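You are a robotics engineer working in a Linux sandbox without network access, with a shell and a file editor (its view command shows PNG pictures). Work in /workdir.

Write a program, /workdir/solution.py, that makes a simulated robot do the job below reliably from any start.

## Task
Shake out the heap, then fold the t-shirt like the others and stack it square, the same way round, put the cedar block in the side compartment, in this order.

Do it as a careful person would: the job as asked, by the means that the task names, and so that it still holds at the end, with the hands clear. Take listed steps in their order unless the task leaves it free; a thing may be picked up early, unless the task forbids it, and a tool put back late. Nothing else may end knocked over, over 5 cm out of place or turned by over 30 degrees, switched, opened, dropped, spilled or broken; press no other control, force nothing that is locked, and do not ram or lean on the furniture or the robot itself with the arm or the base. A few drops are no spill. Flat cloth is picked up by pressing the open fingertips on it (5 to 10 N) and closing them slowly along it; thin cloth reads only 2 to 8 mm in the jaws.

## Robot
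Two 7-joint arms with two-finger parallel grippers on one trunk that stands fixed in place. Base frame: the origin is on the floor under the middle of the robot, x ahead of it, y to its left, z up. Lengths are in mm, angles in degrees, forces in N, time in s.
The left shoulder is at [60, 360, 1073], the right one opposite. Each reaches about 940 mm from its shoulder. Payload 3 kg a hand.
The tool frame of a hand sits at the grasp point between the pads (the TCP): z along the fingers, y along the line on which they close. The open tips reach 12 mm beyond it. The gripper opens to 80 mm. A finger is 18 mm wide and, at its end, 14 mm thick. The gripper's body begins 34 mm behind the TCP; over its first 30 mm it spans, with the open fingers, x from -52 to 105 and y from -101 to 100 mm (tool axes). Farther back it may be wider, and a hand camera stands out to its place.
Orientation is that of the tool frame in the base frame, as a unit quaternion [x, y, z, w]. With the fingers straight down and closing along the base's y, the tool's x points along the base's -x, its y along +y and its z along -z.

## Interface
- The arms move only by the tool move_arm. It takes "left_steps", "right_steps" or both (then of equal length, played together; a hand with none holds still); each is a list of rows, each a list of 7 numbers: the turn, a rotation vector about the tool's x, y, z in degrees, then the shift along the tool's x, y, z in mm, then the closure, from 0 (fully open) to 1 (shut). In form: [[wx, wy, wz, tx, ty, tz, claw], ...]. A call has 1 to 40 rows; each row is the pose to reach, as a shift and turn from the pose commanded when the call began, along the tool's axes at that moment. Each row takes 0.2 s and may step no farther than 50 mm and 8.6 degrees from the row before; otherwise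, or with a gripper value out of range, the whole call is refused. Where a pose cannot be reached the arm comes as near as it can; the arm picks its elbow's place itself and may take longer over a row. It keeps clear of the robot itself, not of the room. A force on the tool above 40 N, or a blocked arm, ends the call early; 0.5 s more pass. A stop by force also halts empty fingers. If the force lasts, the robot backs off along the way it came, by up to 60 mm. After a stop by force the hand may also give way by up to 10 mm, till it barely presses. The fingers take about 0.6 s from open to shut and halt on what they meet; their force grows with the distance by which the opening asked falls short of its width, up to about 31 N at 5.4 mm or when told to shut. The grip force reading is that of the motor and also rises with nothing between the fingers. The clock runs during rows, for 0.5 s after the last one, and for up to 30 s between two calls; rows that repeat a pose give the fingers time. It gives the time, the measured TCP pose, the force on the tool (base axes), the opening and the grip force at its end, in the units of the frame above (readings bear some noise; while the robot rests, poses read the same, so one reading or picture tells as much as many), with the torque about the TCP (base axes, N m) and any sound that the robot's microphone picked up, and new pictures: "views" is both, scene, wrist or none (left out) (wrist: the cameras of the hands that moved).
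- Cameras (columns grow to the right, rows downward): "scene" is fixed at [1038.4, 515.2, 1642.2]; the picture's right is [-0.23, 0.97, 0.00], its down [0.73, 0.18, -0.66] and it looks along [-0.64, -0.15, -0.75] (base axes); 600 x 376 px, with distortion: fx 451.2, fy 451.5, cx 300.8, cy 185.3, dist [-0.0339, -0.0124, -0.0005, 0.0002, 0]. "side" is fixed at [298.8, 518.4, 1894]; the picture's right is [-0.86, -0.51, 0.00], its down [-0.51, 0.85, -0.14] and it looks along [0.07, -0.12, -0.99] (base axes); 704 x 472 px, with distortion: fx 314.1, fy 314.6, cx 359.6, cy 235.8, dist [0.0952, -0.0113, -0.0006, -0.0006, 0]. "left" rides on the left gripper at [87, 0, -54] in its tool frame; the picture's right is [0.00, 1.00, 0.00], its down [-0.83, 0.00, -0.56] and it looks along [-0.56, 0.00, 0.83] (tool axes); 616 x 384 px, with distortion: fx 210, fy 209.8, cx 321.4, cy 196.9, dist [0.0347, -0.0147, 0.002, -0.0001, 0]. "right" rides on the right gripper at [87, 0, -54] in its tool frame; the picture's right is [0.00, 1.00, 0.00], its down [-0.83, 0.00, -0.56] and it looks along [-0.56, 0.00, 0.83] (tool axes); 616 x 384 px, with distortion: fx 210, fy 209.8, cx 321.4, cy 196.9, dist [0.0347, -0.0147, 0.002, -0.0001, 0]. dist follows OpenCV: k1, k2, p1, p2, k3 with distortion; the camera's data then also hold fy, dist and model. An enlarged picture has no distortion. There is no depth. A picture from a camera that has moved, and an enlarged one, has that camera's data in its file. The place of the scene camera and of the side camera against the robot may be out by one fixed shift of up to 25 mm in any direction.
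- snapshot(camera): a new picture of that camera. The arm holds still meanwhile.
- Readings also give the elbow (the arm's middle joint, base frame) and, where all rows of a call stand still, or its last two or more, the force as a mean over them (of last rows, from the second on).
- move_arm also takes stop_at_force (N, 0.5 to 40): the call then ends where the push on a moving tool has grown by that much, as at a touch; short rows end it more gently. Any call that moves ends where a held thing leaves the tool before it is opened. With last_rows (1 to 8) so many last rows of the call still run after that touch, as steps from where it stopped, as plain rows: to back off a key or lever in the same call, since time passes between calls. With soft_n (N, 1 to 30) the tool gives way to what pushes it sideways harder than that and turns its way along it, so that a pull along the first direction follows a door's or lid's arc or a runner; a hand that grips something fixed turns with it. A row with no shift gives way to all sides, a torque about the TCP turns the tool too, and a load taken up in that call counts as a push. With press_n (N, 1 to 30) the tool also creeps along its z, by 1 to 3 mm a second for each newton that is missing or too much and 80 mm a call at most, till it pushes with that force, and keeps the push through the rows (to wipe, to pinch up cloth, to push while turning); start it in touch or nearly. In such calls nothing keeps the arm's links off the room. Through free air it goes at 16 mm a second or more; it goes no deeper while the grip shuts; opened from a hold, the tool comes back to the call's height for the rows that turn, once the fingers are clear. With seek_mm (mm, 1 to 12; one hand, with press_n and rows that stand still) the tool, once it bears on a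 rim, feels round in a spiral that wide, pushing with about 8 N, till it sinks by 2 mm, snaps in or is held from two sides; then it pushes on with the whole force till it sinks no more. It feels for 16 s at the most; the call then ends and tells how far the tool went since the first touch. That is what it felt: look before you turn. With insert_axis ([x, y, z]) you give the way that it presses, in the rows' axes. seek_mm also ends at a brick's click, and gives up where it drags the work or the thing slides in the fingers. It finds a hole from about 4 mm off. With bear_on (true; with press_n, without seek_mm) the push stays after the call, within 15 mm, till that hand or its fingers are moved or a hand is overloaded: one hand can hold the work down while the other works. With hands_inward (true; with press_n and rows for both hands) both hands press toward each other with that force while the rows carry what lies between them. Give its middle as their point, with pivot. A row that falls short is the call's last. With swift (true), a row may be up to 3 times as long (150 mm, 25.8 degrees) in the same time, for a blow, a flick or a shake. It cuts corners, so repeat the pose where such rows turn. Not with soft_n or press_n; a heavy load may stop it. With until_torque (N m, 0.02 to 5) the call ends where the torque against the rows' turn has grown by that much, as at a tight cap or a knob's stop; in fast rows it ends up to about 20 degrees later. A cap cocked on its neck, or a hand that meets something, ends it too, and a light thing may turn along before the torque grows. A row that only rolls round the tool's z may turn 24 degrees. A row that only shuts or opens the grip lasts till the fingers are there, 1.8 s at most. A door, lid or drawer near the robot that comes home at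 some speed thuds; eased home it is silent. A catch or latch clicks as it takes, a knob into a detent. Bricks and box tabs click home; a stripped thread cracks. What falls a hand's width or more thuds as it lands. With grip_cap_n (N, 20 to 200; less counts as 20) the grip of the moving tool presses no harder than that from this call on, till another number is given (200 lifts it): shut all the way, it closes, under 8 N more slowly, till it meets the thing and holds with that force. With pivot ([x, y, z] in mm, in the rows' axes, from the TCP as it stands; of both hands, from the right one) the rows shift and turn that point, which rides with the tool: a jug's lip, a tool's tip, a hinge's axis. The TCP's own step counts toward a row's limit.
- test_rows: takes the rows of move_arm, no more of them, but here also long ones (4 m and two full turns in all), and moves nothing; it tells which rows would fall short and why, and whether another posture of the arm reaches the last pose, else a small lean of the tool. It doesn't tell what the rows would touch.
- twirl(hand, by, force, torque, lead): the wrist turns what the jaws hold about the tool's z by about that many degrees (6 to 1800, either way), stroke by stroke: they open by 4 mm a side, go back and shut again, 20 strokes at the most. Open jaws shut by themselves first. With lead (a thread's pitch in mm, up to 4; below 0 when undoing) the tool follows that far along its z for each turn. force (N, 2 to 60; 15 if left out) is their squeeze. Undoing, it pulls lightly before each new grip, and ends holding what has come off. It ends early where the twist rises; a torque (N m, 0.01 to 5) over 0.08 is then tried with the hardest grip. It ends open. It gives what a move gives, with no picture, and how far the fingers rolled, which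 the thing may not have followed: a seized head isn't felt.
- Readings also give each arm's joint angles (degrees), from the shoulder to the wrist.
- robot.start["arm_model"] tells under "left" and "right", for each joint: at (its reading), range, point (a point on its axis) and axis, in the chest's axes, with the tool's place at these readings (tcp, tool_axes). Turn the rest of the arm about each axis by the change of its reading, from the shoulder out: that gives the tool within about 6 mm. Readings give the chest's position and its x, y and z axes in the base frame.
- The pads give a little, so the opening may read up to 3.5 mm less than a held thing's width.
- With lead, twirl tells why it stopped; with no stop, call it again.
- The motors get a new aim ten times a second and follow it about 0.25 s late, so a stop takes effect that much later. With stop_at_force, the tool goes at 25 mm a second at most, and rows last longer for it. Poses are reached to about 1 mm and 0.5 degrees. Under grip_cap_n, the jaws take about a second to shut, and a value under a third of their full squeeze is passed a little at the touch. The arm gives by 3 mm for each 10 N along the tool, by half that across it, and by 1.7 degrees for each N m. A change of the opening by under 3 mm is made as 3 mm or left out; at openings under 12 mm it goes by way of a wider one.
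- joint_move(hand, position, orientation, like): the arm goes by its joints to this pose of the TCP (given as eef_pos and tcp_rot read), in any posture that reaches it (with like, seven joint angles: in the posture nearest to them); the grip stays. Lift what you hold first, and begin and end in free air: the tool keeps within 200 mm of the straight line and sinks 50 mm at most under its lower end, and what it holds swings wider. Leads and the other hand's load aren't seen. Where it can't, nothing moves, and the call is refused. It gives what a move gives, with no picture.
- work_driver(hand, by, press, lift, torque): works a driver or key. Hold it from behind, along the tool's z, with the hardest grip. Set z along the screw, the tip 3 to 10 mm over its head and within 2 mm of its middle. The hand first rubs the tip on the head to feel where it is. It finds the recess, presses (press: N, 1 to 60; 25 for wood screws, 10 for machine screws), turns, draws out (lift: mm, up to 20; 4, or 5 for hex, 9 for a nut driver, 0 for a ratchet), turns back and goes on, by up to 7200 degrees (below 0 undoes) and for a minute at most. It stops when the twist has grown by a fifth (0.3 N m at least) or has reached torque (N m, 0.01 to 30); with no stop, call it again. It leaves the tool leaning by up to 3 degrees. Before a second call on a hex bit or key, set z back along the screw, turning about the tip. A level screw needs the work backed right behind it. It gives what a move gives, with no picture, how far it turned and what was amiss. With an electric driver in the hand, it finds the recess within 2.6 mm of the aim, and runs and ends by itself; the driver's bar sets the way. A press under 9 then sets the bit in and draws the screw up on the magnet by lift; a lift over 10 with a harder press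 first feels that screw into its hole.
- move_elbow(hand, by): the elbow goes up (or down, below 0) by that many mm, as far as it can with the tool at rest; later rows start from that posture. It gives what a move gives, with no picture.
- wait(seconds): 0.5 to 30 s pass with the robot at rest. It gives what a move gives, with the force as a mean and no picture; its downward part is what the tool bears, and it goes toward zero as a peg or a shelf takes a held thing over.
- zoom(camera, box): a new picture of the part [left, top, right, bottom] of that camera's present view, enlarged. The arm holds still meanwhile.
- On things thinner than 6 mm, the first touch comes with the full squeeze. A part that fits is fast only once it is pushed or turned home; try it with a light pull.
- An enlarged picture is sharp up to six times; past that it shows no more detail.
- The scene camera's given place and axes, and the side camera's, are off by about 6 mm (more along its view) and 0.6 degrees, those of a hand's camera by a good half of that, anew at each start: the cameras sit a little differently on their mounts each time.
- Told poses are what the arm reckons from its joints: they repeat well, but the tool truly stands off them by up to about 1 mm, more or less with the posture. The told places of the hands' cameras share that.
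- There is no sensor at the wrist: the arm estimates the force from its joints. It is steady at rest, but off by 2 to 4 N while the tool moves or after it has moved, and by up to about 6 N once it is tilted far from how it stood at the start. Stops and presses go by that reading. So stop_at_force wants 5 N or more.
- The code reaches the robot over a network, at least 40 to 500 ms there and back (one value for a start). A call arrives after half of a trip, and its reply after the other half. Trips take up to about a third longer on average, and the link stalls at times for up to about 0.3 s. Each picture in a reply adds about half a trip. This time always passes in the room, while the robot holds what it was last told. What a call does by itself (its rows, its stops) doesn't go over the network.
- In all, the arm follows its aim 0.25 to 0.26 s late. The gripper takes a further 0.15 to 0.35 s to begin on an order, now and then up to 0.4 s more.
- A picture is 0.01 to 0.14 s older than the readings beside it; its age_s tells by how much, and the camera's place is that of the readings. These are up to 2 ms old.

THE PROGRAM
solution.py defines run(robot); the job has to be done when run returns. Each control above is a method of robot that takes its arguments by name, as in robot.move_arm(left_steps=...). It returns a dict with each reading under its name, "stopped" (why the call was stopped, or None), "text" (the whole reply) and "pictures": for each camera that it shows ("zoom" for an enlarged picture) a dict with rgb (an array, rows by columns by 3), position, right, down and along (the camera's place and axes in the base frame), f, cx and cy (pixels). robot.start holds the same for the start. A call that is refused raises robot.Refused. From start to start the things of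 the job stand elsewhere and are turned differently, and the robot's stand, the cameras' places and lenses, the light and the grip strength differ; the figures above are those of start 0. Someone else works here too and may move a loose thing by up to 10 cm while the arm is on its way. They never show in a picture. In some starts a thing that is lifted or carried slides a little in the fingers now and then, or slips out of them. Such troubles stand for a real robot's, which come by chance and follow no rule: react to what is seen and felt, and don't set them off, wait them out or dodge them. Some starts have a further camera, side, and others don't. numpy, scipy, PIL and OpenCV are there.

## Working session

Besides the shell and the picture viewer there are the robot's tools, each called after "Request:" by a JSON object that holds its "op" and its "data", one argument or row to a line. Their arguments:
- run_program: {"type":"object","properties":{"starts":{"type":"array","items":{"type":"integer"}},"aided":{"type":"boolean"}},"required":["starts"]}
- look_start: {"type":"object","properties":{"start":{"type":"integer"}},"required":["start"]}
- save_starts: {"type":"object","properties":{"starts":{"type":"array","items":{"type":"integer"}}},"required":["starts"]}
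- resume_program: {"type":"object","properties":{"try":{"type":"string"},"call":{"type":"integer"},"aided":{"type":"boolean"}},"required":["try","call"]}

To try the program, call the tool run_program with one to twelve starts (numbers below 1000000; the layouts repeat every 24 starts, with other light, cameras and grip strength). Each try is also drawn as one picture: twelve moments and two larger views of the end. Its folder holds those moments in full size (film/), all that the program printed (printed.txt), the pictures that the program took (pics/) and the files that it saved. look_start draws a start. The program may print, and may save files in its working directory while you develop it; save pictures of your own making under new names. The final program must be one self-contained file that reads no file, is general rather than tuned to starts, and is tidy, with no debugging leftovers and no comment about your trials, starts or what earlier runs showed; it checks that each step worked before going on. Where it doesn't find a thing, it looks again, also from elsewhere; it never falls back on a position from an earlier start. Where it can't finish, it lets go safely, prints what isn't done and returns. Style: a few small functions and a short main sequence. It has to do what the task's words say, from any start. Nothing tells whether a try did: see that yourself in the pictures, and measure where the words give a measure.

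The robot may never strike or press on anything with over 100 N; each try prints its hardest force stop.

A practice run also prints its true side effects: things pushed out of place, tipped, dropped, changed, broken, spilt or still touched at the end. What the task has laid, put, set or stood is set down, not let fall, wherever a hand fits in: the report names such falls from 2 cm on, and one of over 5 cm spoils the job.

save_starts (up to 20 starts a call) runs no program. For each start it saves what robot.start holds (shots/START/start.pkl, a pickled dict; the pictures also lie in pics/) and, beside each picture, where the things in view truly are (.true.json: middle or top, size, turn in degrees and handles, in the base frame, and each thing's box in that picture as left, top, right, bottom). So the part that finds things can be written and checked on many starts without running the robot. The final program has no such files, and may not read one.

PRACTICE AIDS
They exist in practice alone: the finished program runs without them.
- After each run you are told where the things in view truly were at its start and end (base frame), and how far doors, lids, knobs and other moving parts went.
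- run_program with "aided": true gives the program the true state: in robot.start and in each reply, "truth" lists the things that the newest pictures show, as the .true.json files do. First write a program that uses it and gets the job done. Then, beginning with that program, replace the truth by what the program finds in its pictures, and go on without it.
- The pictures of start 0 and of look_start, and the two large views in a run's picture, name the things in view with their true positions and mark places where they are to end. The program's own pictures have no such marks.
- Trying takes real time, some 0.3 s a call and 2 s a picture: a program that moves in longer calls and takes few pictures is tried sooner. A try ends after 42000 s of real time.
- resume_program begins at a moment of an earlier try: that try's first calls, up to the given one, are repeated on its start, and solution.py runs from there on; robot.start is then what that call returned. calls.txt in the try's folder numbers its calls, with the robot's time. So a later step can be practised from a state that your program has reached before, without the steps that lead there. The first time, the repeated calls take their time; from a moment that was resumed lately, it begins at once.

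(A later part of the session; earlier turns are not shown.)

```bash
cd /workdir; diff dev/job_026.py dev/job.py; sed -n 1,200p runs/027_start216/log.txt | cut -c1-220 | sed -n 55,130p
```

```text
8,9c8,9
<     `hanger` is the site of a shoulder of the shirt, heading out of the cloth, or None while none is known.
<     `twist` is the right hand's yaw against the way it drags the shirt by a hem corner, so that the far sleeve trails.
---
>     `sleeve` is the site of the shirt's far sleeve or shoulder, heading out of the cloth, or None while it is unknown.
>     `twist` is a hand's yaw against the way it drags the tip that it last took, so that the opposite tip trails freely.
13c13
<         self.arms, self.hanger, self.twist = arms, None, 0
---
>         self.arms, self.sleeve, self.twist = arms, None, 0
175,177c175,177
< def plan_trail(bench, holder, taker, run):
<     """Where one hand can draw the shirt out, for itself or the other to take the trailing tip."""
<     held_up = taker == "left"
---
> def plan_trail(bench, holder, run, held_up):
>     """Where one hand can draw the shirt out, for the other to take its tip, or for the right one once it is let go."""
>     taker = OTHER[holder] if held_up else "right"
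186,187c186,189
<         if holder == "right":
<             yield apart(tip[..., 0, :], end) - 120 if held_up else 55 - 70 * way(site[..., 2])[..., 1]
---
>         if held_up:
>             yield apart(**{taker: tip[..., 0, :], holder: end}) - 120
>         elif holder == "right":
>             yield 55 - 70 * way(site[..., 2])[..., 1]
327c329
< def trail(bench, hand, taker, hang, stops, twist=None):
---
> def trail(bench, hand, hang, stops, held_up):
330c332
<     Its lowest tip trails behind. `twist` is the hand's yaw against the drag. Returns the site of the stops.
---
>     Its lowest tip trails behind. Returns the site of the stops.
333c335
<     site = plan_trail(bench, hand, taker, run)
---
>     site = plan_trail(bench, hand, run, held_up)
335,336c337,338
<     if twist is not None:
<         yaw += wrap(site[2] + twist - yaw + 45 * SIDE[hand]) - 45 * SIDE[hand]
---
>     if held_up:
>         yaw += wrap(site[2] + bench.twist - yaw + 45 * SIDE[hand]) - 45 * SIDE[hand]
349c351
<     site = trail(bench, hand, "right", hang, [(150, hang - 80), (350, max(hang - 215, 30)), (350, 30)])
---
>     site = trail(bench, hand, hang, [(150, hang - 80), (350, max(hang - 215, 30)), (350, 30)], held_up=False)
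375c377,379
<             return pinch(bench.arms, {hand: gripping(hand, above(point, level + 16), closing, out)})
---
>             pinch(bench.arms, {hand: gripping(hand, above(point, level + 16), closing, out)})
>             bench.twist = bench.arms[hand][3] - heading(bench.shirt - bench.arms[hand][:2]) + 60
>             return
473,484c477,485
< def take_corner(bench):
<     """Take a hem corner with the right hand: the lowest tip, when the shirt hangs by its middle or by a shoulder."""
<     arms, hanger, bench.hanger, sleeve = bench.arms, bench.hanger, None, -70
<     if arms.holds("left"):
<         corner = put_down(bench, "left")
<     elif hanger is None:
<         corner, sleeve = put_down(bench, *grab_heap(bench)), 60
<     else:
<         take_edge(bench, hand_for(hanger), hanger, lane=8)
<         corner = put_down(bench, hand_for(hanger))
<     take_edge(bench, "right", corner)
<     bench.twist = arms["right"][3] - heading(bench.shirt - arms["right"][:2]) + sleeve
---
> def take_sleeve(bench, site):
>     """Take the sleeve at a site with the left hand. If that reaches only its shoulder, it draws it nearer first."""
>     arms = bench.arms
>     take_edge(bench, "left", site)
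>     if radius("left", arms["left"]) > 790 and bench.level(site) < TRAY_HEIGHT:
>         nearer = -125 * unit(way(site[2]) + way(azimuth("left", site)))
>         arms.move({"left": [shifted(arms["left"], (*nearer * share, 45)) for share in (0.3, 1)]}, step=30)
>         arms.let_go(["left"])
>         take_edge(bench, "left", site + (*nearer, 0))
488c489
<     """With a hem corner in the right hand, take the far sleeve with the left one and pull the shirt taut over a site.
---
>     """Pull the shirt taut over a site, between a hem corner in the right hand and the far sleeve in the left one.
490,491c491,492
<     The shirt is turned so that its sleeve trails. If it comes out a little short, the sleeve lay tucked under, and it
<     is trailed the other way about. If that does not help, the left hand keeps the shirt for the next try.
---
>     The hand that holds one of the two trails the shirt, and the other takes the trailing tip. If the shirt comes out
>     short, only that new hold is kept for the next try.
494,499c495,498
<     for turn, shortest in ((0, SLEEVE_SPAN), (180, DIAGONAL)):
<         lane = trail(bench, "right", "left", 475, [(60, 460), (330, 210)], bench.twist + turn)
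<         take_edge(bench, "left", site_at(lane, 50, turn=180))
<         length = hang_out(arms, middle, across, 430, SLEEVE_SPAN, 510)
<         if length > DIAGONAL:
<             return
---
>     holder = "right" if arms.holds("right") else "left"
>     lane = trail(bench, holder, 475, [(60, 460), (330, 210)], held_up=True)
>     take_edge(bench, OTHER[holder], site_at(lane, 50, turn=180))
>     if hang_out(arms, middle, across, 430, SLEEVE_SPAN, 510) <= DIAGONAL:
501,504c500,501
<         if length <= shortest:
<             arms.grip(["right"], OPEN)
<             raise Failure("the hands did not get opposite corners")
<         arms.grip(["left"], OPEN)
---
>         arms.grip([holder], OPEN)
>         raise Failure("the hands did not get opposite corners")
508,512c505,514
<     """Shake the shirt out and lay it flat: from a hem corner by way of the far sleeve to the near shoulder."""
<     arms = bench.arms
<     if not arms.holds("right"):
<         take_corner(bench)
<     bench.hanger = None
---
>     """Shake the shirt out and lay it flat: held by a hem corner and the far sleeve, then by the near shoulder.
> 
>     Where no sleeve is known, the hem corner is found as the lowest tip of the shirt hanging by its middle.
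>     """
>     arms, sleeve, bench.sleeve = bench.arms, bench.sleeve, None
>     if not any(arms.holds(h) for h in HANDS):
>         if sleeve is None:
>             take_edge(bench, "right", put_down(bench, *grab_heap(bench)))
>         else:
>             take_sleeve(bench, sleeve)
524c526
<     bench.shirt = place(site, 170)
---
>     bench.shirt, bench.sleeve = place(site, 170), site_at(site, 80, -110, 200)
533d534
<     bench.hanger = site_at(site, 165, -145)
535a537
>     bench.sleeve = site_at(site, 110, -170, -65)
538,540c540,543
<     front_up = front_band(bench.arms.photo("left", above(place(neck, -30), 6), 110), neck) > 0.027
<     bench.hanger = site_at(neck, -40, -145 if front_up else 145)
<     if not front_up or abs(wrap(site[2] - 80)) > 52:
---
>     if front_band(bench.arms.photo("left", above(place(neck, -30), 6), 110), neck) < 0.027:
>         bench.sleeve = site_at(site, 130, 130, 55)
>         raise Failure("the shirt lies on its front")
>     if abs(wrap(site[2] - 80)) > 52:
561c564
<     bench.hanger = None
---
>     bench.sleeve = None
567c570
<     bench.shirt, bench.hanger = strip[:2], site_at(strip, 186, -55, -45)
---
>     bench.shirt, bench.sleeve = strip[:2], site_at(strip, 170, -55, -55)
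592c595
<     bench.hanger = None
---
>     bench.sleeve = None
613c616
<     if misfit > 24 or bulge > 18 or abs(collar) > 22:
---
>     if misfit > 25 or bulge > 20 or abs(collar) > 25:
630c633
<             bench.shirt, bench.hanger = bench.pile(bench.tray)[:2], site_at(bench.pile(bench.tray), 70, -55, -45)
---
>             bench.shirt, bench.sleeve = bench.pile(bench.tray)[:2], site_at(bench.pile(bench.tray), 70, -55, -50)
636c639
<     for tries_left in reversed(range(14)):
---
>     for tries_left in reversed(range(20)):
  #37 t=94.4 (1899) joint_move L[ 733  118 1065] F[-1 -1  0] o80.1 j[18 37  2 64 -1 85  0] 
  #38 zoom left [[861, -146, 980], [803, -105, 846], [738, 133, 784], [769, -38, 781]] [793  23 781] 0.22 990.0
tip left [742.  120.1] 32 [0.]
  #39 t=96.2 (1957) 2 L[742 121 934] F[ 0 -1 -1] o39.9 j[18 39  2 82 -2 59  1] 
  #40 t=98.0 (2020) 6 L[743 120 804] F[0 0 0] o39.9 j[19 51  0 82  0 47  0] 
  #41 t=100.9 (2116) 8 L[743 118 794] F[-1 -2  8] o3.6 j[19 52  1 81  0 46  0] 
  #42 move_arm None [[876, -169, 1200], [798, -78, 1091], [727, 144, 1192], [838, -116, 867]] [776 104 977] 0.19 1214.0
  #42 t=103.5 (2195) 10 L[ 734  141 1206] F[ 0 -1 -1] o3.3 j[17 31  1 55  0 92 -1] R[ 874 -161 1210] F[0 0 0] o3.6 j[ 11  40   4  52  -3  56 -57] 
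  #43 move_arm None [[436, 463, 1199], [426, 571, 1098], [510, 793, 1197], [473, 514, 864]] [542 729 980] 0.18 1229.0
  #43 t=108.6 (2331) 18 L[ 513  786 1210] F[ 0 -1  0] o3.3 j[ -21   10  -25   87    4   80 -102] R[ 440  459 1210] F[-3  2  0] o3.6 j[62 48  6 51 -7 25 33] 
  #44 move_arm None [[421, 386, 1199], [436, 535, 1122], [524, 869, 1195], [468, 516, 894]] [530 743 998] 0.16 1226.0
  #44 t=112.8 (2450) 4 L[ 528  861 1208] F[-2 -5  0] o3.3 j[ -29   25  -25   66   11   88 -108] R[ 426  386 1210] F[-2  5  0] o3.6 j[60 40  7 51 -6 59 30] stopped in row 4 (left hand): the force on the tool changed by as
taut 333 486
  #45 t=113.7 (2473) 1 L[ 527  856 1211] F[-1 -3 -1] o3.3 j[ -29   24  -25   67   10   87 -108] R[ 426  390 1211] F[-2  4  1] o3.6 j[60 38  7 54 -5 54 30] 
  #46 move_arm None [[421, 390, 1203], [440, 530, 1117], [523, 863, 1199], [463, 515, 894]] [530 742 998] 0.15 1229.0
  #46 t=115.9 (2538) 8 L[ 527  855 1212] F[-1 -4  0] o3.3 j[ -30   24  -23   68    9   87 -107] R[ 425  390 1213] F[-2  3  1] o3.6 j[60 38  8 54 -6 55 30] 
  #47 move_arm None [[518, 372, 893], [535, 512, 802], [620, 840, 891], [353, 540, 781]] [501 753 782] 0.47 915.0
  #47 t=119.8 (2659) 16 L[624 832 904] F[-2 -2  1] o3.3 j[ -26   44  -18   82   15   54 -104] R[523 373 903] F[-2  2  0] o3.6 j[54 63  7 52 -7 41 25] 
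  #48 t=121.9 (2719) 1 L[622 834 903] F[ 0 -2  0] o24.3 j[ -26   44  -18   82   15   54 -104] 
  #49 t=123.8 (2768) 4 L[ 621  832 1033] F[ 0 -2  1] o80.1 j[ -26   35  -19   76   12   68 -102] 
  #50 t=127.0 (2855) joint_move L[ 511  683 1046] F[-1 -1  0] o80.1 j[-33  16  -3  99   1  86   0] 
  #51 zoom left [[519, 371, 892], [509, 460, 785], [695, 665, 800], [338, 538, 781]] [515 728 782] 0.53 909.0
tip left [408.2 641.2] 32 [0.]
  #52 t=128.5 (2897) 2 L[408 640 935] F[-1 -2  0] o39.9 j[-34  -4  -5 147  -1  38   0] 
  #53 t=130.3 (2947) 6 L[408 642 804] F[-2  0  0] o39.9 j[-37  16  -2 147   1  17  -1] 
  #54 t=134.0 (3045) 8 L[409 643 794] F[-2 -4 10] o2.1 j[-37  18  -2 146   2  16  -2] 
site [615.8 562.  176.3] [103 -12  54   0  26 132 260 -14 -10]
  #55 move_arm None [[523, 370, 1238], [462, 461, 1156], [507, 619, 889], [337, 611, 1156]] [ 428  689 1127] 0.28 1270.0
  #55 t=138.3 (3165) 11 L[ 407  647 1246] F[-1 -2 -1] o2.1 j[-34 -21  -4 116  -2  83   1] R[ 526  368 1250] F[-2  0  0] o3.6 j[53 42  8 49 -7 45 24] 
  #56 move_arm None [[441, 427, 1243], [426, 540, 1153], [536, 663, 889], [402, 735, 1155]] [ 506  754 1132] 0.27 1271.0
  #56 t=140.2 (3219) 6 L[ 467  723 1251] F[ 0 -2  0] o2.1 j[-32  -5  -9  98  -1  83 -29] R[ 446  421 1251] F[-3  0  2] o3.6 j[61 42  4 51 -4 40 57] 
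  #57 t=143.5 (3299) 2 L[ 469  776 1250] F[ 0 -6  0] o2.1 j[-34   3 -12  90   1  85 -34] R[ 443  369 1250] F[-2  5  1] o3.6 j[59 35  5 55 -3 55 54] stopped in row 2 (right hand): the force on the tool changed by as much 
taut 303 409
  #58 t=144.4 (3318) 1 L[ 469  772 1250] F[-1 -4 -1] o2.1 j[-34   2 -11  90   1  84 -33] R[ 444  374 1250] F[-3  2  1] o3.6 j[60 35  5 55 -4 53 55] 
  #59 move_arm None [[437, 377, 1243], [459, 344, 1075], [514, 644, 900], [421, 714, 1162]] [ 514  767 1130] 0.22 1266.0
  #59 t=146.7 (3370) 8 L[ 469  771 1251] F[-2 -2 -1] o2.1 j[-33   2 -12  90   1  85 -33] R[ 443  373 1251] F[-3  3  0] o3.6 j[59 35  5 55 -4 53 55] 
  #60 move_arm None [[273, 388, 793], [459, 345, 782], [649, 629, 785], [313, 708, 781]] [437 777 782] 0.79 814.0
  #60 t=152.2 (3502) 24 L[306 780 803] F[-1 -4  1] o2.1 j[-46  21 -11 141  14  16 -57] R[281 386 800] F[-2  2  1] o3.6 j[69 54  5 84 -3 22 65] 
  #61 t=153.5 (3533) 1 L[305 781 802] F[-1 -2  0] o24.3 j[-46  21 -11 141  14  16 -57] R[281 385 800] F[-1  0  2] o23.4 j[69 54  5 84 -3 22 65] 
  #62 t=155.9 (3591) 4 L[304 778 868] F[-1 -2  2] o76.5 j[-86  11  25 142 -11  25 -39] R[279 368 864] F[-3 -1  3] o33.6 j[68 44  6 92 -2 23 65] stopped in row 4 (left hand): the arm was blocked (arm near the other arm); 
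  #63 t=158.0 (3604) 3 L[304 779 929] F[ 0 -1 -1] o80.1 j[-96   2  36 142  -1  34 -47] R[279 370 924] F[-2  1  1] o80.1 j[68 38  6 92 -2 30 65] 
  #64 t=161.0 (3611) 11 R[ 679 -397 1182] F[-1 -1 -1] o80.1 j[  9  28 -18  62   6 109  -7] 
  #65 t=162.8 (3618) 5 L[ 500  603 1214] F[ 0 -1  0] o80.1 j[-79   7  54  90  -4 107   4] 
  #66 zoom left [[264, 386, 761], [458, 344, 782], [648, 631, 785], [312, 689, 781]] [429 770 782] 0.78 813.0
flat 0.81 [401.1 568.1  78. ]
  #67 zoom left [[264, 386, 761], [458, 344, 782], [648, 631, 785], [312, 689, 781]] [429 770 782] 0.78 813.0
band [ 4 10 19 25  8  0  0 -2  2 10 18 58 51 29 21  4]
neck [428.1 780.1  79.8] [456.6 343.6] 216 [-151.1  107.4] [-2.5]
AGAIN forced ['  File "solution.py", line 1231, in stack_shirt', '                      ~~~~~~~~~~~~^^^^^^^', "    raise Failure('forced')"]
PRINT Beginning the shirt again: forced.
  #68 t=165.1 (3626) 3 L[ 645  668 1048] F[ 0 -1  2] o80.1 j[-54  46  45  62 -26 104  13] 
  #69 zoom left [[264, 386, 761], [458, 344, 782], [648, 631, 785], [312, 689, 781]] [429 770 782] 0.78 813.0
tip left [629.  629.9] 32 [0.]
  #70 t=167.5 (3634) joint_move L[630 630 934] F[ 0 -2  0] o80.1 j[-25  23   0 108   0  49   0] 
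  #71 t=168.9 (3637) 1 L[628 630 933] F[-1 -2  0] o39.9 j[-25  23   0 108   0  49   0] 
  #72 t=170.7 (3649) 6 L[630 630 804] F[-1  0  0] o39.9 j[-25  36   0 108   0  35   0] 
  #73 t=174.5 (3748) 8 L[631 631 795] F[-2 -2  8] o3.9 j[-25  38  -1 108   0  34   0] 
site [378.6 644.1 -12.2] [161  37  70  41 156  87 217]
site [778.5  17.5 148. ] [104  90   3  16   2  46 208 158]
run-up 0 100 10
  #74 move_arm None [[580, 563, 844], [666, 608, 999], [641, 638, 1334], [619, 628, 883]] [ 662  691 1110] 0.1 1345.0
  #74 t=179.6 (3875) 13 L[ 629  632 1345] F[ 0 -1 -2] o3.9 j[-24  20  -2  52   1 102  -1] 
  #75 move_arm None [[600, 568, 842], [672, 603, 1001], [642, 638, 1334], [632, 628, 883]] [ 670  686 1111] 0.1 1345.0
  #75 t=182.8 (3941) 8 L[ 629  632 1346] F[-1 -1 -1] o3.9 j[-23  20  -3  52   2 102  -1] 
  #76 move_arm None [[861, -123, 781], [928, -59, 912], [882, -28, 1248], [881, -31, 794]] [ 908   24 1025] 0.1 1252.0
  #76 t=187.5 (4050) 20 L[ 866  -34 1253] F[ 1  0 -4] o3.6 j[25 45  3 51 -3 22 84] 
  #77 move_arm None [[382, 222, 489], [436, 142, 644], [504, 202, 977], [432, 197, 520]] [525 180 752] 0.13 991.0
  #77 t=191.9 (4147) 18 L[497 192 991] F[-1 -2  0] o3.6 j[ 20  -9   2 142   0  44  77] 
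  #78 t=193.6 (4183) 5 R[ 697   18 1076] F[-2  1  0] o80.1 j[32 38 -2 63  1 78  0] 
  #79 zoom right [[515, 111, 481], [573, 163, 651], [505, 202, 976], [545, 153, 520]] [477 228 748] 0.1 991.0
AGAIN the shirt is not where it was ['    ~~~~~~~~~^^^^^^^^^^^^^^^^^^^^^^^^^^^^^^^^^^^^^^^^^^^^^^^^^^^', '    cloth = Cloth(bench.look(site, 200, level, hand), above(site, level), 300)', '    raise Failure("the shirt is 
PRINT Beginning the shirt again: the shirt is not where it was.
site [378.6 644.1 -12.2] [161  37  70  41 156  87 217]
site [778.5  17.5 148. ] [104  90   3  16   2  46 208 158]
run-up 0 100 10
  #80 t=197.2 (4270) 5 R[ 677 -398 1180] F[-2  1  0] o80.1 j[  9  26 -18  65   6 107  -7] 
```

```bash
cd /workdir; sed -n 286,478p dev/job.py
```

```text
    here, now, _ = held_line(arms)
    turn = wrap(across - now)
    height = (arms["left"][2] + arms["right"][2]) / 2 - TABLE
    shares = np.linspace(0, 1, int(abs(turn) / 20) + 2)[1:]
    stops = ([(here + s * (stops[0][0] - here), height + s * (stops[0][1] - height), s * turn) for s in shares]
             + [(middle, height, turn) for middle, height in stops[1:]])
    goals = {h: [] for h in HANDS}
    for middle, height, turned in stops:
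        outward = {h: SIDE[h] * way(now + turned) for h in HANDS}
        for _ in range(3):
            points = {h: above(middle + outward[h] * gap / 2, height) for h in HANDS}
            poses = {h: reaching(h, points[h], arms[h][3] + turned, floor, -tilt * outward[h]) for h in HANDS}
            middle = middle + sum(poses[h][:2] - points[h][:2] for h in HANDS)
        for h in HANDS:
            goals[h].append(poses[h])
    arms.move(goals, **options)
    check_hold(arms, HANDS)


def hang_out(arms, middle, across, height, shortest, longest):
    """Raise what both hands hold, bring it over a place, pull it taut and shake it. Returns its taut length."""
    here, now, gap = held_line(arms)
    gap, length = min(gap, longest - 40) - 10, 0
    carry(arms, [(here, height)], now, gap)
    carry(arms, [(middle, height)], across, gap)
    for _ in range(4):
        carry(arms, [(middle, height)], across, longest, stop_at_force=6)
        before, length = length, held_line(arms)[2]
        note("taut", round(gap), round(length))
        carry(arms, [(middle, height)], across, length - 10)
        if not before + 8 < length < shortest:
            break
    shake(arms, HANDS)
    return length


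def lay_down(arms, site, hang, low):
    """Lay what hangs between both hands down along a site, its lower edge first."""
    _, across, gap = held_line(arms)
    stops = [(site[:2], hang + 10)] + [(site[:2], hang)] * 2 + [(place(site, hang - low), low)]
    carry(arms, stops, across, gap - 5, step=35)


def trail(bench, hand, hang, stops, held_up):
    """Lift the shirt with one hand, shake it, and drag it from a height through (ahead, height) stops.

    Its lowest tip trails behind. Returns the site of the stops.
    """
    arms, run = bench.arms, stops[-1][0]
    site = plan_trail(bench, hand, run, held_up)
    start, yaw = plan_run_up(bench, hand, site), azimuth(hand, site)
    if held_up:
        yaw += wrap(site[2] + bench.twist - yaw + 45 * SIDE[hand]) - 45 * SIDE[hand]
    bench.withdraw(OTHER[hand])
    arms.move({hand: [reaching(hand, above(arms[hand], 570), arms[hand][3])]})
    shake(arms, [hand])
    arms.move({hand: [reaching(hand, above(start, height), yaw) for height in (565, hang, hang)]})
    bench.shirt = place(site, 0.7 * run)
    arms.move({hand: [reaching(hand, above(place(site, ahead), height), yaw) for ahead, height in stops]}, step=40)
    check_hold(arms, [hand])
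    return site


def put_down(bench, hand, hang=470):
    """Shake the shirt with the hand that holds it, drag it straight and let go. Returns the site of its lowest tip."""
    site = trail(bench, hand, hang, [(150, hang - 80), (350, max(hang - 215, 30)), (350, 30)], held_up=False)
    bench.arms.let_go([hand])
    return site_at(site, 120, turn=180)


def take_edge(bench, hand, site, lane=200, from_neck=0):
    """Pinch the shirt just inside its foremost point in a lane along a site; farther in if that catches nothing.

    With `from_neck`, the lane runs that far to the left of the neck, if the collar shows.
    """
    level = bench.level(site)
    for size in (32, 55):
        cloth = Cloth(bench.look(site, 200, level, hand), above(site, level), 300)
        bench.shirt = cloth.points.mean(0)
        ahead, aside = spots_of(site, cloth.outline)
        if from_neck:
            with suppress(Failure):
                aside -= spot_of(site, cloth.neck(place(site, -15, -from_neck)))[1] + from_neck
        hindrance = bench.hindrance(hand, cloth.outline, level)
        edge = cloth.outline[np.argmax(ahead - 2 * np.maximum(abs(aside) - lane, 0) - 3 * hindrance)]
        point = cloth.inside(edge, size)
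        note("tip", hand, point, size, bench.hindrance(hand, edge[None], level))
        bench.check_clear(point, level)
        out = azimuth(hand, point)
        closing = 90 + (out if size < 40 else heading(edge - point))
        with suppress(Failure):
            pinch(bench.arms, {hand: gripping(hand, above(point, level + 16), closing, out)})
            bench.twist = bench.arms[hand][3] - heading(bench.shirt - bench.arms[hand][:2]) + 60
            return
    raise Failure("the edge of the shirt could not be picked up")


def hand_for(point):
    return "right" if radius("right", point) < 800 else nearest_hand(point)


def locate_shirt(bench):
    """The points that the shirt covers, seen from above it."""
    for _ in range(4):
        level, before = bench.level(bench.shirt) + 17, bench.shirt
        try:
            points = Cloth(bench.look(before, 300, level, hand_for(before)), above(before, level), 420).points
        except Failure:
            bench.look_round()
            bench.shirt = bench.patch("yellow")
            continue
        bench.shirt = points.mean(0)
        if norm(before - bench.shirt) < 150:
            return points
    raise Failure("the shirt does not stay where it is seen")


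def grab_heap(bench):
    """Take hold of the shirt by its middle. Returns the hand, and how far the shirt will hang down from it."""
    arms, points = bench.arms, locate_shirt(bench)
    hand, level = hand_for(bench.shirt), bench.level(bench.shirt)
    point = points[np.argmin(norm(points - bench.shirt) + 5 * bench.hindrance(hand, points, level))]
    bench.check_clear(point, level)
    out = azimuth(hand, point)
    q = shifted(gripping(hand, above(point, level + 34), out + 90, out), claw=OPEN)
    bench.withdraw(OTHER[hand])
    arms.go(hand, shifted(q, (0, 0, 100)))
    arms.move({hand: [shifted(q, (0, 0, 40))]})
    arms.move({hand: [q]}, stop_at_force=8)
    arms.grip([hand], SHUT)
    if not arms.holds(hand, 1.5):
        arms.grip([hand], PINCH)
        pinch(arms, {hand: arms[hand]})
    return hand, min(norm(points - point).max() + 95 + 2 * norm(point - bench.shirt), 470)


# ---------------------------------------------------------------- the tray

def locate_tray(bench):
    """Look where the tray stands. Returns the picture."""
    picture = bench.look(bench.tray, 250, TRAY_HEIGHT, nearest_hand(bench.home))
    bench.tray = find_tray(picture, bench.tray, bench.tray[2] + np.arange(-45, 46, 3))
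    return picture


def tray_is_at(bench, site, slack=15):
    return norm(bench.tray[:2] - site[:2]) < slack and abs(wrap(bench.tray[2] - site[2])) < slack / 3


def push_tray(bench, goal):
    """Take the tray by the outer wall of its side compartment and slide it toward a site."""
    arms, hand, tray = bench.arms, nearest_hand(bench.home), bench.tray
    turn = wrap(goal[2] - tray[2])
    walls = [above(place(site, TRAY_WALL), 21) for site in (tray, goal)]
    start = gripping(hand, walls[0], tray[2], azimuth(hand, walls[0]) - 45 * SIDE[hand] - turn / 2, twist=0)
    end = gripping(hand, walls[1], goal[2], start[3] + turn, twist=0)
    for q, site in ((start, tray), (end, goal)):
        q[4:6] -= 12 * way(site[2])
    arms.go(hand, shifted(start, (0, 0, 110)))
    arms.move({hand: [shifted(start, (0, 0, 25))]})
    if not arms.move({hand: [start]}, stop_at_force=10):
        arms.grip([hand], SHUT)
    if arms.holds(hand):
        with suppress(Failure):
            arms.move({hand: [shifted(end, claw=SHUT)]}, step=25)
        bench.tray = goal + (arms[hand] - end)[[0, 1, 3]]
    arms.let_go([hand])


def slide_tray(bench, goal):
    """Bring the tray to a site. Returns the picture that shows it there."""
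    for tries_left in (3, 2, 1, 0):
        picture = locate_tray(bench)
        if tray_is_at(bench, goal):
            return picture
        if tries_left:
            push_tray(bench, goal)
    raise Failure("the tray does not go where it is pushed")


def fetch_pile(bench, fold):
    """Slide the tray to where both hands reach the pile from the strip. Returns the pile's site."""
    locate_tray(bench)
    if not tray_is_at(bench, bench.home, 30):
        bench.home = bench.tray
    picture = slide_tray(bench, best_sites(lambda tray: tray_margins(bench, tray, fold))[0])
    return find_pile(picture, bench.tray)


# ---------------------------------------------------------------- the shirt

def take_sleeve(bench, site):
    """Take the sleeve at a site with the left hand. If that reaches only its shoulder, it draws it nearer first."""
```

```bash
cd /workdir; cut -c1-200 runs/027_start216/log.txt | sed -n 131,200p; cd tmp; python3 ex.py 244 246 206 193 207 227 | tail -20
```

```text
  #81 move_arm None [[486, 135, 838], [557, 173, 1007], [504, 202, 1337], [526, 171, 878]] [ 492  243 1112] 0.1 1351.0
  #81 t=199.7 (4326) 8 L[ 497  192 1351] F[-1 -1 -1] o3.6 j[ 18 -13   3  92   1  98  77] 
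  #82 move_arm None [[491, 135, 838], [558, 183, 1008], [504, 202, 1337], [525, 179, 877]] [ 487  247 1113] 0.1 1352.0
  #82 t=202.2 (4381) 8 L[ 497  192 1351] F[ 0 -1 -1] o3.6 j[ 16 -13   4  92   1  98  77] 
  #83 move_arm None [[917, -102, 784], [909, -3, 917], [879, -31, 1249], [877, -23, 785]] [ 816    1 1024] 0.11 1253.0
  #83 t=205.7 (4466) 14 L[ 863  -36 1254] F[ 1  0 -3] o3.6 j[25 44  2 53 -3 21 84] 
  #84 move_arm None [[336, 272, 509], [416, 161, 642], [505, 204, 978], [398, 223, 523]] [519 185 745] 0.13 991.0
  #84 t=210.0 (4582) 18 L[497 193 991] F[-1 -1  0] o3.3 j[ 20  -9   1 142   0  44  77] 
  #85 t=211.7 (4619) 5 R[ 696   18 1074] F[-2  0 -1] o80.1 j[32 38 -2 63  1 79  0] 
  #86 zoom right [[499, 113, 479], [565, 102, 655], [505, 204, 979], [543, 118, 520]] [528 175 760] 0.09 992.0
tip right [529.4 196.1] 32 [0.]
  #87 t=214.6 (4684) 4 R[ 644   78 1028] F[0 0 1] o39.9 j[  1  49  57  72 -39  78  18] stopped in row 3 (left hand): the force on the tool passed its limit at 66 N (the readings are from after the  ri
  #90 t=215.9 (4718) 3 R[ 639   86 1018] F[0 1 1] o39.9 j[  1  50  56  73 -39  77  18] stopped in row 2 (right hand): the force on the tool passed its limit at 46 N (the readings are from after the ri
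  #91 t=218.3 (4763) joint_move R[ 695   20 1075] F[0 1 0] o39.9 j[30 37  1 64  0 78  0] 
  #92 t=219.6 (4784) 1 R[ 695   19 1075] F[0 1 0] o80.1 j[30 37  1 64 -1 78  0] 
  #93 zoom right [[463, 149, 458], [541, 131, 631], [492, 213, 961], [512, 166, 497]] [517 188 750] 0.1 974.0
AGAIN the shirt is not where it was ['    ~~~~~~~~~^^^^^^^^^^^^^^^^^^^^^^^^^^^^^^^^^^^^^^^^^^^^^^^^^^^', '    cloth = Cloth(bench.look(site, 200, level, hand), above(site, level), 300)', '    raise Fa
PRINT Beginning the shirt again: the shirt is not where it was.
site [378.6 644.1 -12.2] [161  37  70  41 156  87 217]
site [778.5  17.5 148. ] [104  90   3  16   2  46 208 158]
run-up 0 100 10
  #94 t=222.8 (4863) 5 R[ 677 -398 1182] F[-1  0  0] o80.1 j[  5  26 -11  64   3 107  -6] 
  #95 move_arm None [[483, 149, 834], [554, 194, 1007], [491, 213, 1337], [516, 185, 871]] [ 490  254 1108] 0.1 1350.0
  #95 t=225.2 (4922) 9 L[ 484  203 1350] F[ 0 -1 -2] o3.3 j[ 17 -16   3  95   1  98  76] 
  #96 move_arm None [[490, 147, 835], [550, 202, 1006], [492, 213, 1337], [513, 192, 871]] [ 482  254 1108] 0.09 1350.0
  #96 t=227.5 (4978) 8 L[ 484  203 1350] F[-1 -1 -1] o3.3 j[ 18 -16   2  95   1  98  76] 
  #97 move_arm None [[899, -116, 787], [947, -41, 919], [880, -28, 1252], [909, -52, 782]] [ 875   17 1019] 0.1 1256.0
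  #97 t=231.1 (5073) 14 L[ 864  -35 1256] F[ 2 -1 -4] o3.3 j[24 44  3 52 -4 22 84] 
  #98 move_arm None [[808, -51, 789], [726, 87, 812], [506, 202, 978], [797, 21, 785]] [601 164 782] 0.27 990.0
  #98 t=235.4 (5198) 18 L[498 191 990] F[ 0 -1  0] o3.3 j[ 19  -8   2 142   0  43  77] 
  #99 t=237.2 (5254) 5 R[ 696   20 1074] F[-2  1  0] o80.1 j[30 37  1 64 -1 78  0] 
  #100 zoom right [[808, -51, 789], [726, 87, 813], [506, 202, 978], [797, 21, 785]] [601 164 782] 0.27 990.0
tip right [792.2 -42.6] 32 [0.1]
  #101 t=239.0 (5312) 2 R[787 -46 933] F[-2  1  1] o39.9 j[24 54 -1 56  1 66 -1] 
  #102 t=240.9 (5366) 6 R[793 -43 804] F[-1  0  0] o39.9 j[24 67 -1 52  1 58  0] 
  #103 t=248.7 (5622) 8 R[794 -42 796] F[-2  2  8] o2.4 j[24 69 -1 50  1 58  0] 
  #104 move_arm None [[821, -49, 1195], [756, 49, 1089], [491, 214, 1198], [744, 40, 858]] [553 173 968] 0.24 1210.0
  #104 t=251.3 (5699) 10 L[ 483  204 1210] F[ 1 -1  0] o3.3 j[ 20 -22   0 122   0  77  77] R[ 811  -52 1204] F[-2  3  0] o2.4 j[22 36  0 56  0 62 -1] 
  #105 move_arm None [[440, 426, 1200], [487, 514, 1085], [538, 824, 1195], [495, 518, 861]] [535 749 966] 0.25 1209.0
  #105 t=255.7 (5800) 16 L[ 523  825 1207] F[-1  0 -1] o3.3 j[ -7  23 -51  76  18  86 -63] R[ 432  420 1210] F[-2  1  1] o2.4 j[63 41  2 54 -1 43 90] 
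  #106 t=258.8 (5868) 2 L[ 530  872 1211] F[-2 -2 -1] o3.3 j[-25  30 -34  61  17  90 -62] R[ 423  374 1210] F[-3  2  0] o2.4 j[63 39  2 50 -2 64 89] 
taut 414 509
  #107 t=259.6 (5884) 1 L[ 529  867 1209] F[ 0 -1 -1] o3.3 j[-24  28 -35  64  16  89 -62] R[ 424  378 1210] F[-2  3  1] o2.4 j[63 38  2 54 -1 59 89] 
  #108 move_arm None [[431, 383, 1199], [470, 543, 1134], [543, 866, 1197], [470, 527, 885]] [519 760 981] 0.2 1210.0
  #108 t=262.1 (5939) 8 L[ 528  867 1209] F[-1 -2 -1] o3.3 j[-26  28 -32  64  14  88 -61] R[ 423  379 1211] F[-2  2  1] o2.4 j[63 38  2 54 -2 59 89] 
  #109 move_arm None [[529, 363, 892], [577, 520, 832], [640, 842, 893], [348, 553, 781]] [488 768 782] 0.45 905.0
  #109 t=265.8 (6019) 15 L[626 843 905] F[-1 -2  0] o3.3 j[-22  46 -25  79  22  56 -59] R[522 361 905] F[-2  1  1] o2.4 j[57 61  2 54 -1 44 82] 
  #110 t=267.2 (6045) 1 L[626 843 905] F[ 0 -2 -1] o24.3 j[-22  46 -25  79  22  56 -59] 
  #111 t=269.1 (6082) 4 L[ 624  842 1035] F[-1 -2  0] o80.1 j[-22  39 -26  72  17  70 -56] 
  #112 t=271.2 (6121) joint_move L[ 512  683 1046] F[ 0 -1  1] o80.1 j[-34  15  -2  99   1  86   0] 
  #113 zoom left [[530, 362, 891], [572, 482, 782], [641, 808, 793], [341, 549, 781]] [494 753 782] 0.48 902.0
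tip left [407.7 661.4] 32 [0.]
  #114 t=273.4 (6163) 2 L[409 662 933] F[-1 -2  0] o39.9 j[-36  -2  -5 144  -1  38   0] 
  #115 t=276.0 (6210) 6 L[407 662 805] F[ 0 -2  0] o39.9 j[-36  17  -4 144   4  18  -3] 
  #116 t=279.8 (6288) 8 L[408 662 795] F[-1 -1  7] o2.4 j[-37  19  -3 144   6  16  -4] 
site [615.8 562.  176.3] [103 -12  54   0  26 132 260 -14 -10]
  #117 move_arm None [[533, 361, 1240], [525, 353, 979], [461, 689, 878], [339, 617, 1146]] [ 411  712 1133] 0.23 1248.0
  #117 t=284.1 (6372) 11 L[ 410  665 1246] F[-1 -1 -1] o2.1 j[-33 -19  -6 113  -2  83   2] R[ 524  356 1250] F[-3  0  0] o2.4 j[56 39  2 51 -1 48 82] 
  #118 move_arm None [[455, 414, 1239], [424, 410, 980], [528, 736, 882], [385, 724, 1148]] [ 491  779 1136] 0.22 1248.0
  #118 t=285.7 (6400) 4 L[ 468  737 1250] F[ 0 -1 -2] o2.1 j[-32  -3 -11  96  -1  83 -25] R[ 446  408 1249] F[-4  1  0] o2.4 j[62 39  2 53 -2 43 91] 
  #119 t=288.4 (6448) 2 L[ 470  786 1251] F[-2 -6 -1] o2.1 j[-34   4 -13  88   1  85 -30] R[ 442  358 1250] F[-3  6  0] o2.4 j[61 33  2 57 -1 57 89] 
taut 331 429
  #120 t=289.2 (6464) 1 L[ 470  782 1250] F[-2 -4  0] o2.1 j[-34   4 -13  88   1  85 -29] R[ 442  363 1250] F[-2  3  1] o2.4 j[61 35  2 54 -1 58 89] 
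  #121 move_arm None [[450, 367, 1240], [482, 386, 1002], [491, 704, 889], [429, 718, 1149]] [ 480  796 1131] 0.17 1253.0
  #121 t=291.7 (6512) 8 L[ 470  782 1249] F[-2 -5 -1] o2.1 j[-33   4 -14  88   1  85 -29] R[ 442  363 1252] F[-2  5  2] o2.4 j[61 35  2 54 -2 58 89] 
  #122 move_arm None [[284, 378, 787], [526, 379, 785], [632, 687, 781], [335, 713, 785]] [418 800 782] 0.83 803.0
  #122 t=297.2 (6629) 24 L[305 791 803] F[ 0 -4  0] o2.1 j[-49  21 -10 139  12  17 -52] R[278 375 800] F[-2  4  1] o2.4 j[70 52  4 88  1 20 88] 
  #123 t=298.6 (6662) 1 L[305 791 803] F[ 0 -1  0] o24.3 j[-49  21 -10 139  12  17 -51] R[279 374 801] F[-4  0  0] o24.3 j[70 52  3 88  1 20 88] 
  #124 t=301.5 (6720) 4 L[305 789 933] F[-1 -2  0] o79.5 j[-88   2  28 140  -2  35 -41] R[277 358 928] F[-4  0  0] o79.8 j[70 36  4 95  1 28 88] 
  #125 t=304.4 (6728) 10 R[ 675 -399 1183] F[-1  0  0] o79.8 j[  8  26 -17  64   5 108  -7] 
```

View /workdir/tmp/a.png

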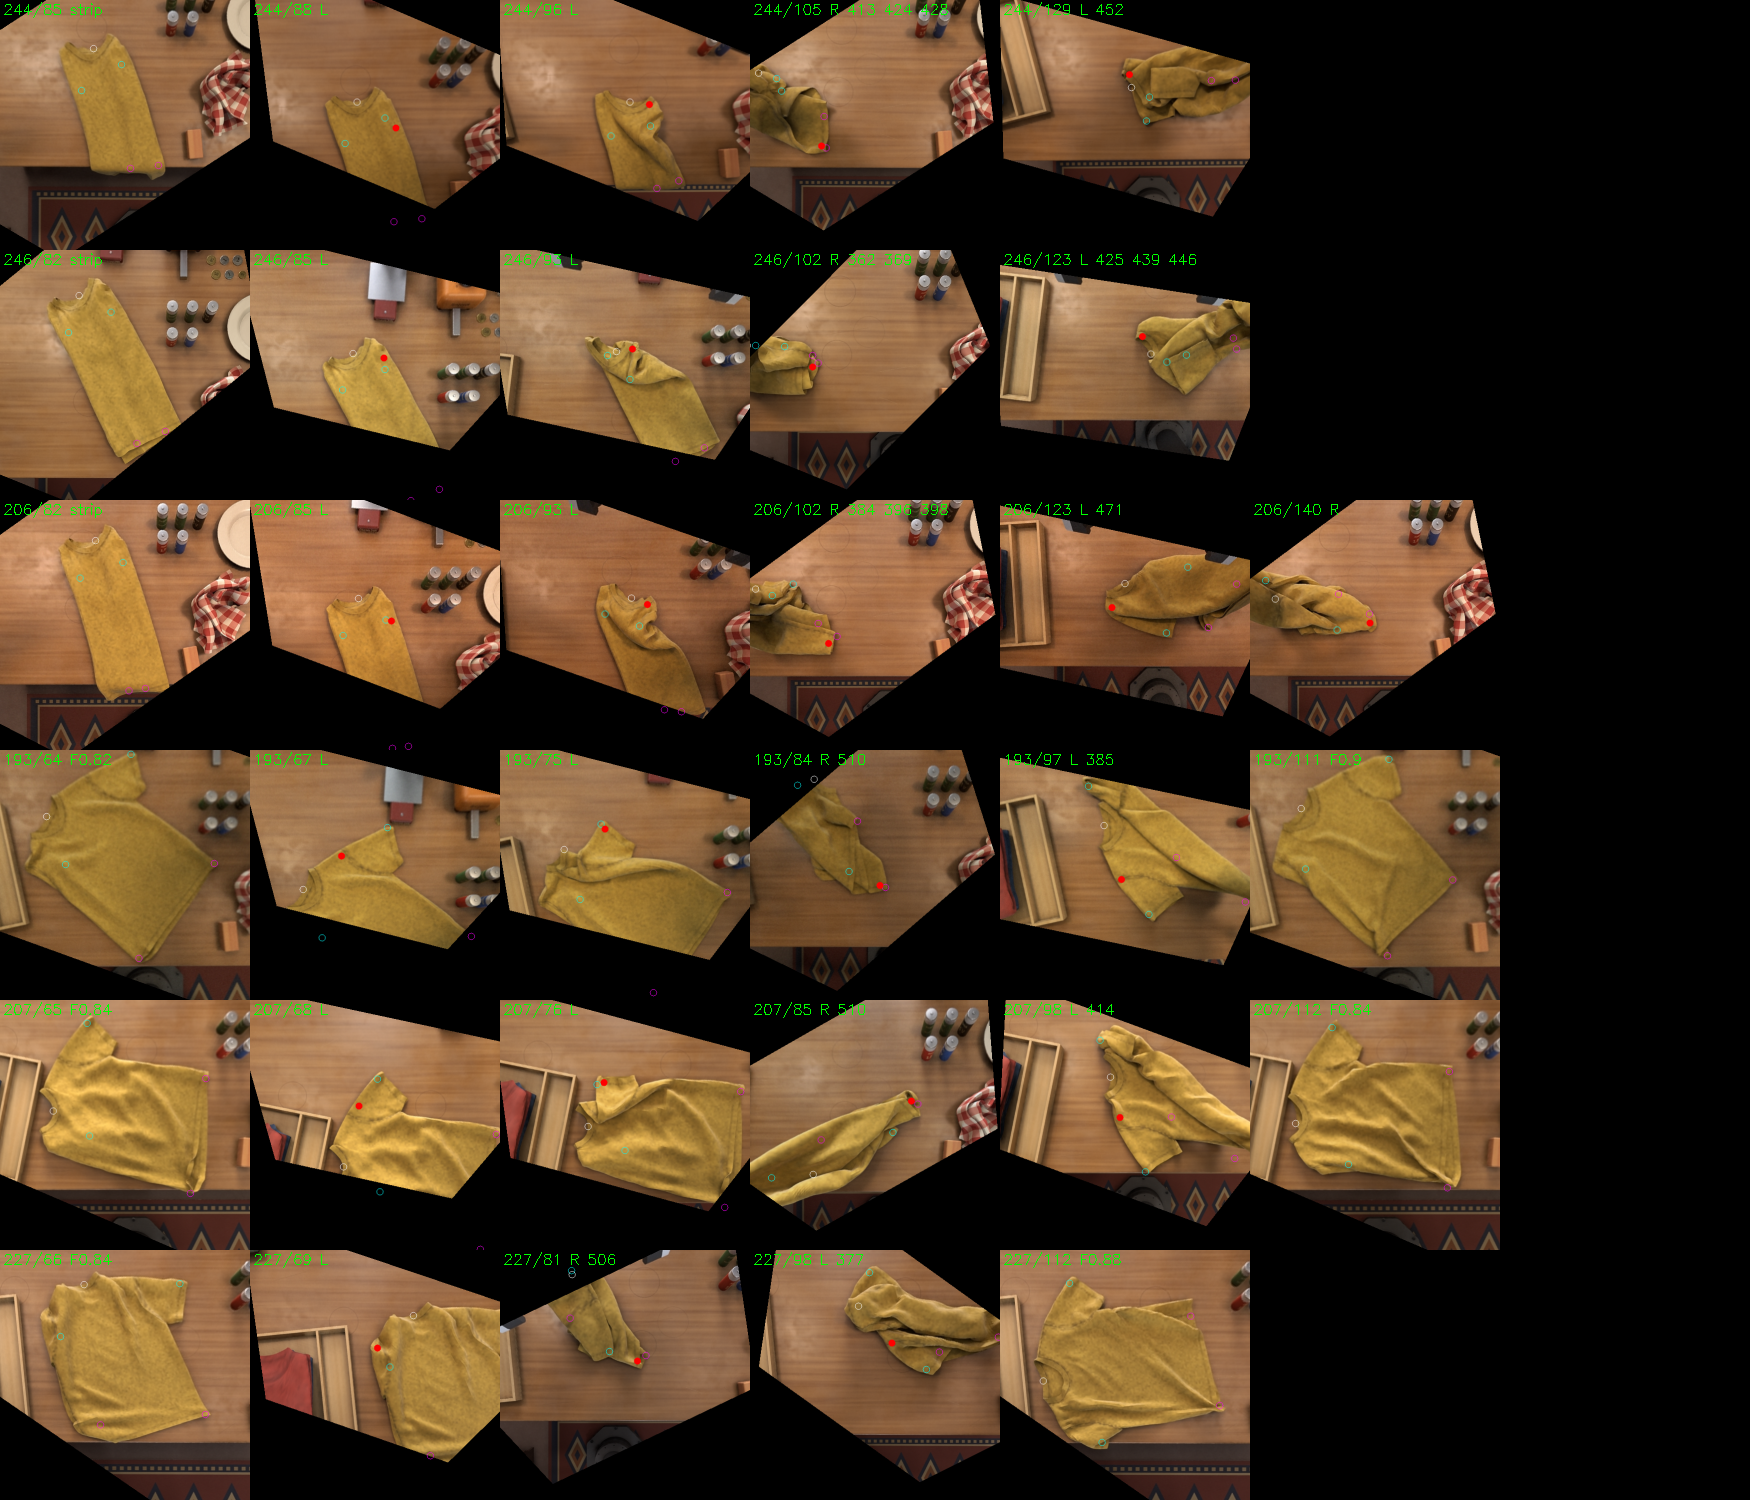

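```bash
cd /workdir/tmp; cat ex.py | head -60; cat rc2.py | head -40; python3 rc2.py 2>&1 | cut -c1-420 | tail -40
```

```text
from lib import *
W=250; rows=[]
for n in map(int,sys.argv[1:]):
    d=f'runs/027_start{n}'; z=[]; ims=[]; on=False; tt=''
    L=open(d+'/log.txt').read().split('\n')
    items=[]
    for l in L:
        m=re.match(r'  #(\d+) (zoom|snapshot)',l)
        if m: z.append(int(m[1]))
        if l.startswith('tip '): items.append([z[-1],l.split()[1][0].upper(),np.array([float(x) for x in re.findall(r'-?[\d.]+',l.split('[')[1].split(']')[0])])])
        if l.startswith('flat'): items.append([z[-1],'F'+l.split()[1],None])
        if l.startswith('strip'): items.append([z[-1],'strip',None])
        if l.startswith('taut') and items: items[-1][1]+=' '+l.split()[2]
    k=max([i for i,x in enumerate(items) if x[1].startswith('strip')] or [next(i for i,x in enumerate(items) if x[1][0]=='F')])
    for c,name,pt in items[k:k+7]:
        r=pickle.load(open(glob.glob(f'{d}/{c:03d}_*.pkl')[0],'rb')); p=list(r['pictures'].values())[0]
        t=next((t for t in r.get('truth') or [] if t['name']=='yellow t-shirt'),None)
        hh,w=p['rgb'].shape[:2]; ray=p['along']+p['right']*(w/2-p['cx'])/p['f']+p['down']*(hh/2-p['cy'])/p['f']
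        cen=p['position']+ray*(TABLE+6-p['position'][2])/ray[2]
        v=View(p,cen,310,2*W,'')
        if t:
            for j,q in enumerate(t['own_corners']): v.dot(q,[(255,0,255),(255,0,255),(255,255,0),(255,255,0)][j],7)
            v.dot(t['neck'],(255,255,255),7)
        if pt is not None: cv2.circle(v.im,v.px(pt),7,(0,0,255),-1)
        im=cv2.resize(v.im,(W,W),interpolation=cv2.INTER_AREA); cv2.putText(im,f'{n}/{c} {name}',(3,14),0,.48,(0,255,0),1); ims.append(im)
    while len(ims)<7: ims.append(ims[0]*0)
    rows.append(np.hstack(ims))
cv2.imwrite('tmp/a.png',np.vstack(rows))
from lib import *
names=['H1','H0','Sfar','Snear']
for run in ('027',):
  for d in sorted(glob.glob(f'runs/{run}_start*')):
    n=int(d.split('start')[1]); z=[]; out=[]
    L=open(d+'/log.txt').read().split('\n')
    for i,l in enumerate(L):
        m=re.match(r'  #(\d+) (zoom|snapshot)',l)
        if m: z.append(int(m[1]))
        if l.startswith('tip '):
            pt=np.array([float(x) for x in re.findall(r'-?[\d.]+',l.split('[')[1].split(']')[0])])
            r=pickle.load(open(glob.glob(f'{d}/{z[-1]:03d}_*.pkl')[0],'rb'))
            t=next((t for t in r.get('truth') or [] if t['name']=='yellow t-shirt'),None)
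            if t:
                ds=[norm(np.array(q)[:2]-pt) for q in t['own_corners']+[t['neck']]]; k=int(np.argmin(ds))
                out.append(f"{l.split()[1][0].upper()}:{(['c0','c1','c2','c3','nk'])[k]}{ds[k]:.0f}")
        if l.startswith('taut'): out.append('t'+l.split()[2])
        if l.startswith('flat'): out.append('F'+l.split()[1])
        if l.startswith('AGAIN'):
            if not(out and out[-1].startswith('[')): out.append('['+l[6:30].replace('the ','')[:18]+']\n        ')
    print(run,n,' '.join(out).rstrip())
027 193 R:c115 L:c213 t510 L:c170 t383 F0.82 [forced ['  File "s]
         L:nk127 L:c216 R:c015 t510 L:c3110 t385 F0.9
027 204 R:c019 L:c2107 t510 L:c354 t347 t345 F0.43 [shirt does not lie]
         L:c253 L:nk47 R:c09 t500 L:c361 t347 t352 F0.77
027 206 R:c018 L:c217 t509 L:c1117 t395 F0.9 t372 [forced ['Traceback]
         L:c313 L:nk43 R:c127 t384 t396 t398 [hands did not get ]
         L:nk66 t471 [hands did not get ]
         R:c123
027 207 R:c119 L:c216 t509 L:c175 t390 F0.84 [forced ['  File "s]
         L:c280 L:c218 R:c018 t510 L:nk103 t414 F0.84
027 216 R:c016 L:c214 t486 L:c3125 t409 F0.81 [forced ['  File "s]
         L:c219 [shirt is not where]
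         R:nk21 [shirt is not where]
         R:c018 t509 L:nk126 t429 F0.87
027 217 R:c026 L:c249 t509 L:c170 t361 t368 F0.86 [forced ['  File "s]
         L:c286 L:c2119 R:c020 t456 [hands did not get ]
         L:c221 t499 L:c1105 t360
027 218 R:c112 L:c273 t507 L:c393 t339 t347 F0.41 [shirt does not lie]
         L:c271 L:nk40 R:c024 t499 L:c392 t351 t365 F0.47
027 221 R:c019 L:c211 t509 L:c171 t388 F0.9 [forced ['  File "s]
         L:c2121 L:c222 R:c020 t508 L:nk125 t381 F0.77
027 227 R:c018 L:nk106 t509 L:c317 t362 t369 F0.84 [shirt lies on its ]
         L:c256 R:c024 t506 L:c3108 t377 F0.88
027 244 R:c016 L:c220 t510 L:c172 t392 F0.88 t390 [forced ['Traceback]
         L:c337 L:nk49 R:c112 t413 t424 t428 [hands did not get ]
         L:nk33 t452
027 246 R:c016 L:c212 t509 L:c175 t388 F0.88 t381 [forced ['Traceback]
         L:c328 L:nk40 R:c017 t362 t369 [hands did not get ]
         L:nk48 t425 t439 t446 [hands did not get ]
027 248 R:c018 L:c24 t509 L:nk121 t414 F0.83 [forced ['  File "s]
         L:c219 R:c017 t478 [hands did not get ]
         L:c211 t510 L:c340 t343 t351 t352 F0.47
```

```bash
cd /workdir; grep -rIl -e "minutes left" -e "deadline" --include=*.txt --include=*.md --include=*.json . 2>/dev/null | head; ls; ls -la --time-style=full-iso solution.py dev/final_026.py; cmp solution.py dev/final_026.py && echo "solution.py is the version tested in batch 026"; ls runs/026_start240; for d in runs/026_start*; do echo "== $d"; cat $d/printed.txt | cut -c1-160; done
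```

```text
build.sh
dev
final.py
pics
runs
shots
solution.py
start0
tmp
-rw-r--r-- 1 agent agent 62591 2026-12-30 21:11:56.687737518 +0000 dev/final_026.py
-rw-r--r-- 1 agent agent 62591 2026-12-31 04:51:54.660285197 +0000 solution.py
solution.py is the version tested in batch 026
calls.txt
film
film.png
pics
printed.txt
solution.py
== runs/026_start240
== runs/026_start241
== runs/026_start242
== runs/026_start243
== runs/026_start244
Beginning the shirt again: the folded shirt does not sit square on the pile.
Beginning the shirt again: the hands did not get opposite corners.
Beginning the shirt again: the hands did not get opposite corners.
Beginning the shirt again: the shirt slipped from the fingers.
Beginning the shirt again: the hands did not get opposite corners.
Beginning the shirt again: the hands did not get opposite corners.
The t-shirt is not folded and stacked neatly: the shirt does not lie flat.
== runs/026_start245
== runs/026_start246
Beginning the shirt again: the folded shirt does not sit square on the pile.
Beginning the shirt again: the shirt does not lie flat.
== runs/026_start247
== runs/026_start248
Beginning the shirt again: the shirt does not lie flat.
Beginning the shirt again: the shirt does not lie flat.
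Beginning the shirt again: the shirt does not lie flat.
Beginning the shirt again: the shirt does not lie flat.
Beginning the shirt again: the sides are not folded evenly.
The t-shirt is not folded and stacked neatly: the shirt does not lie flat.
== runs/026_start249
== runs/026_start250
== runs/026_start251
```

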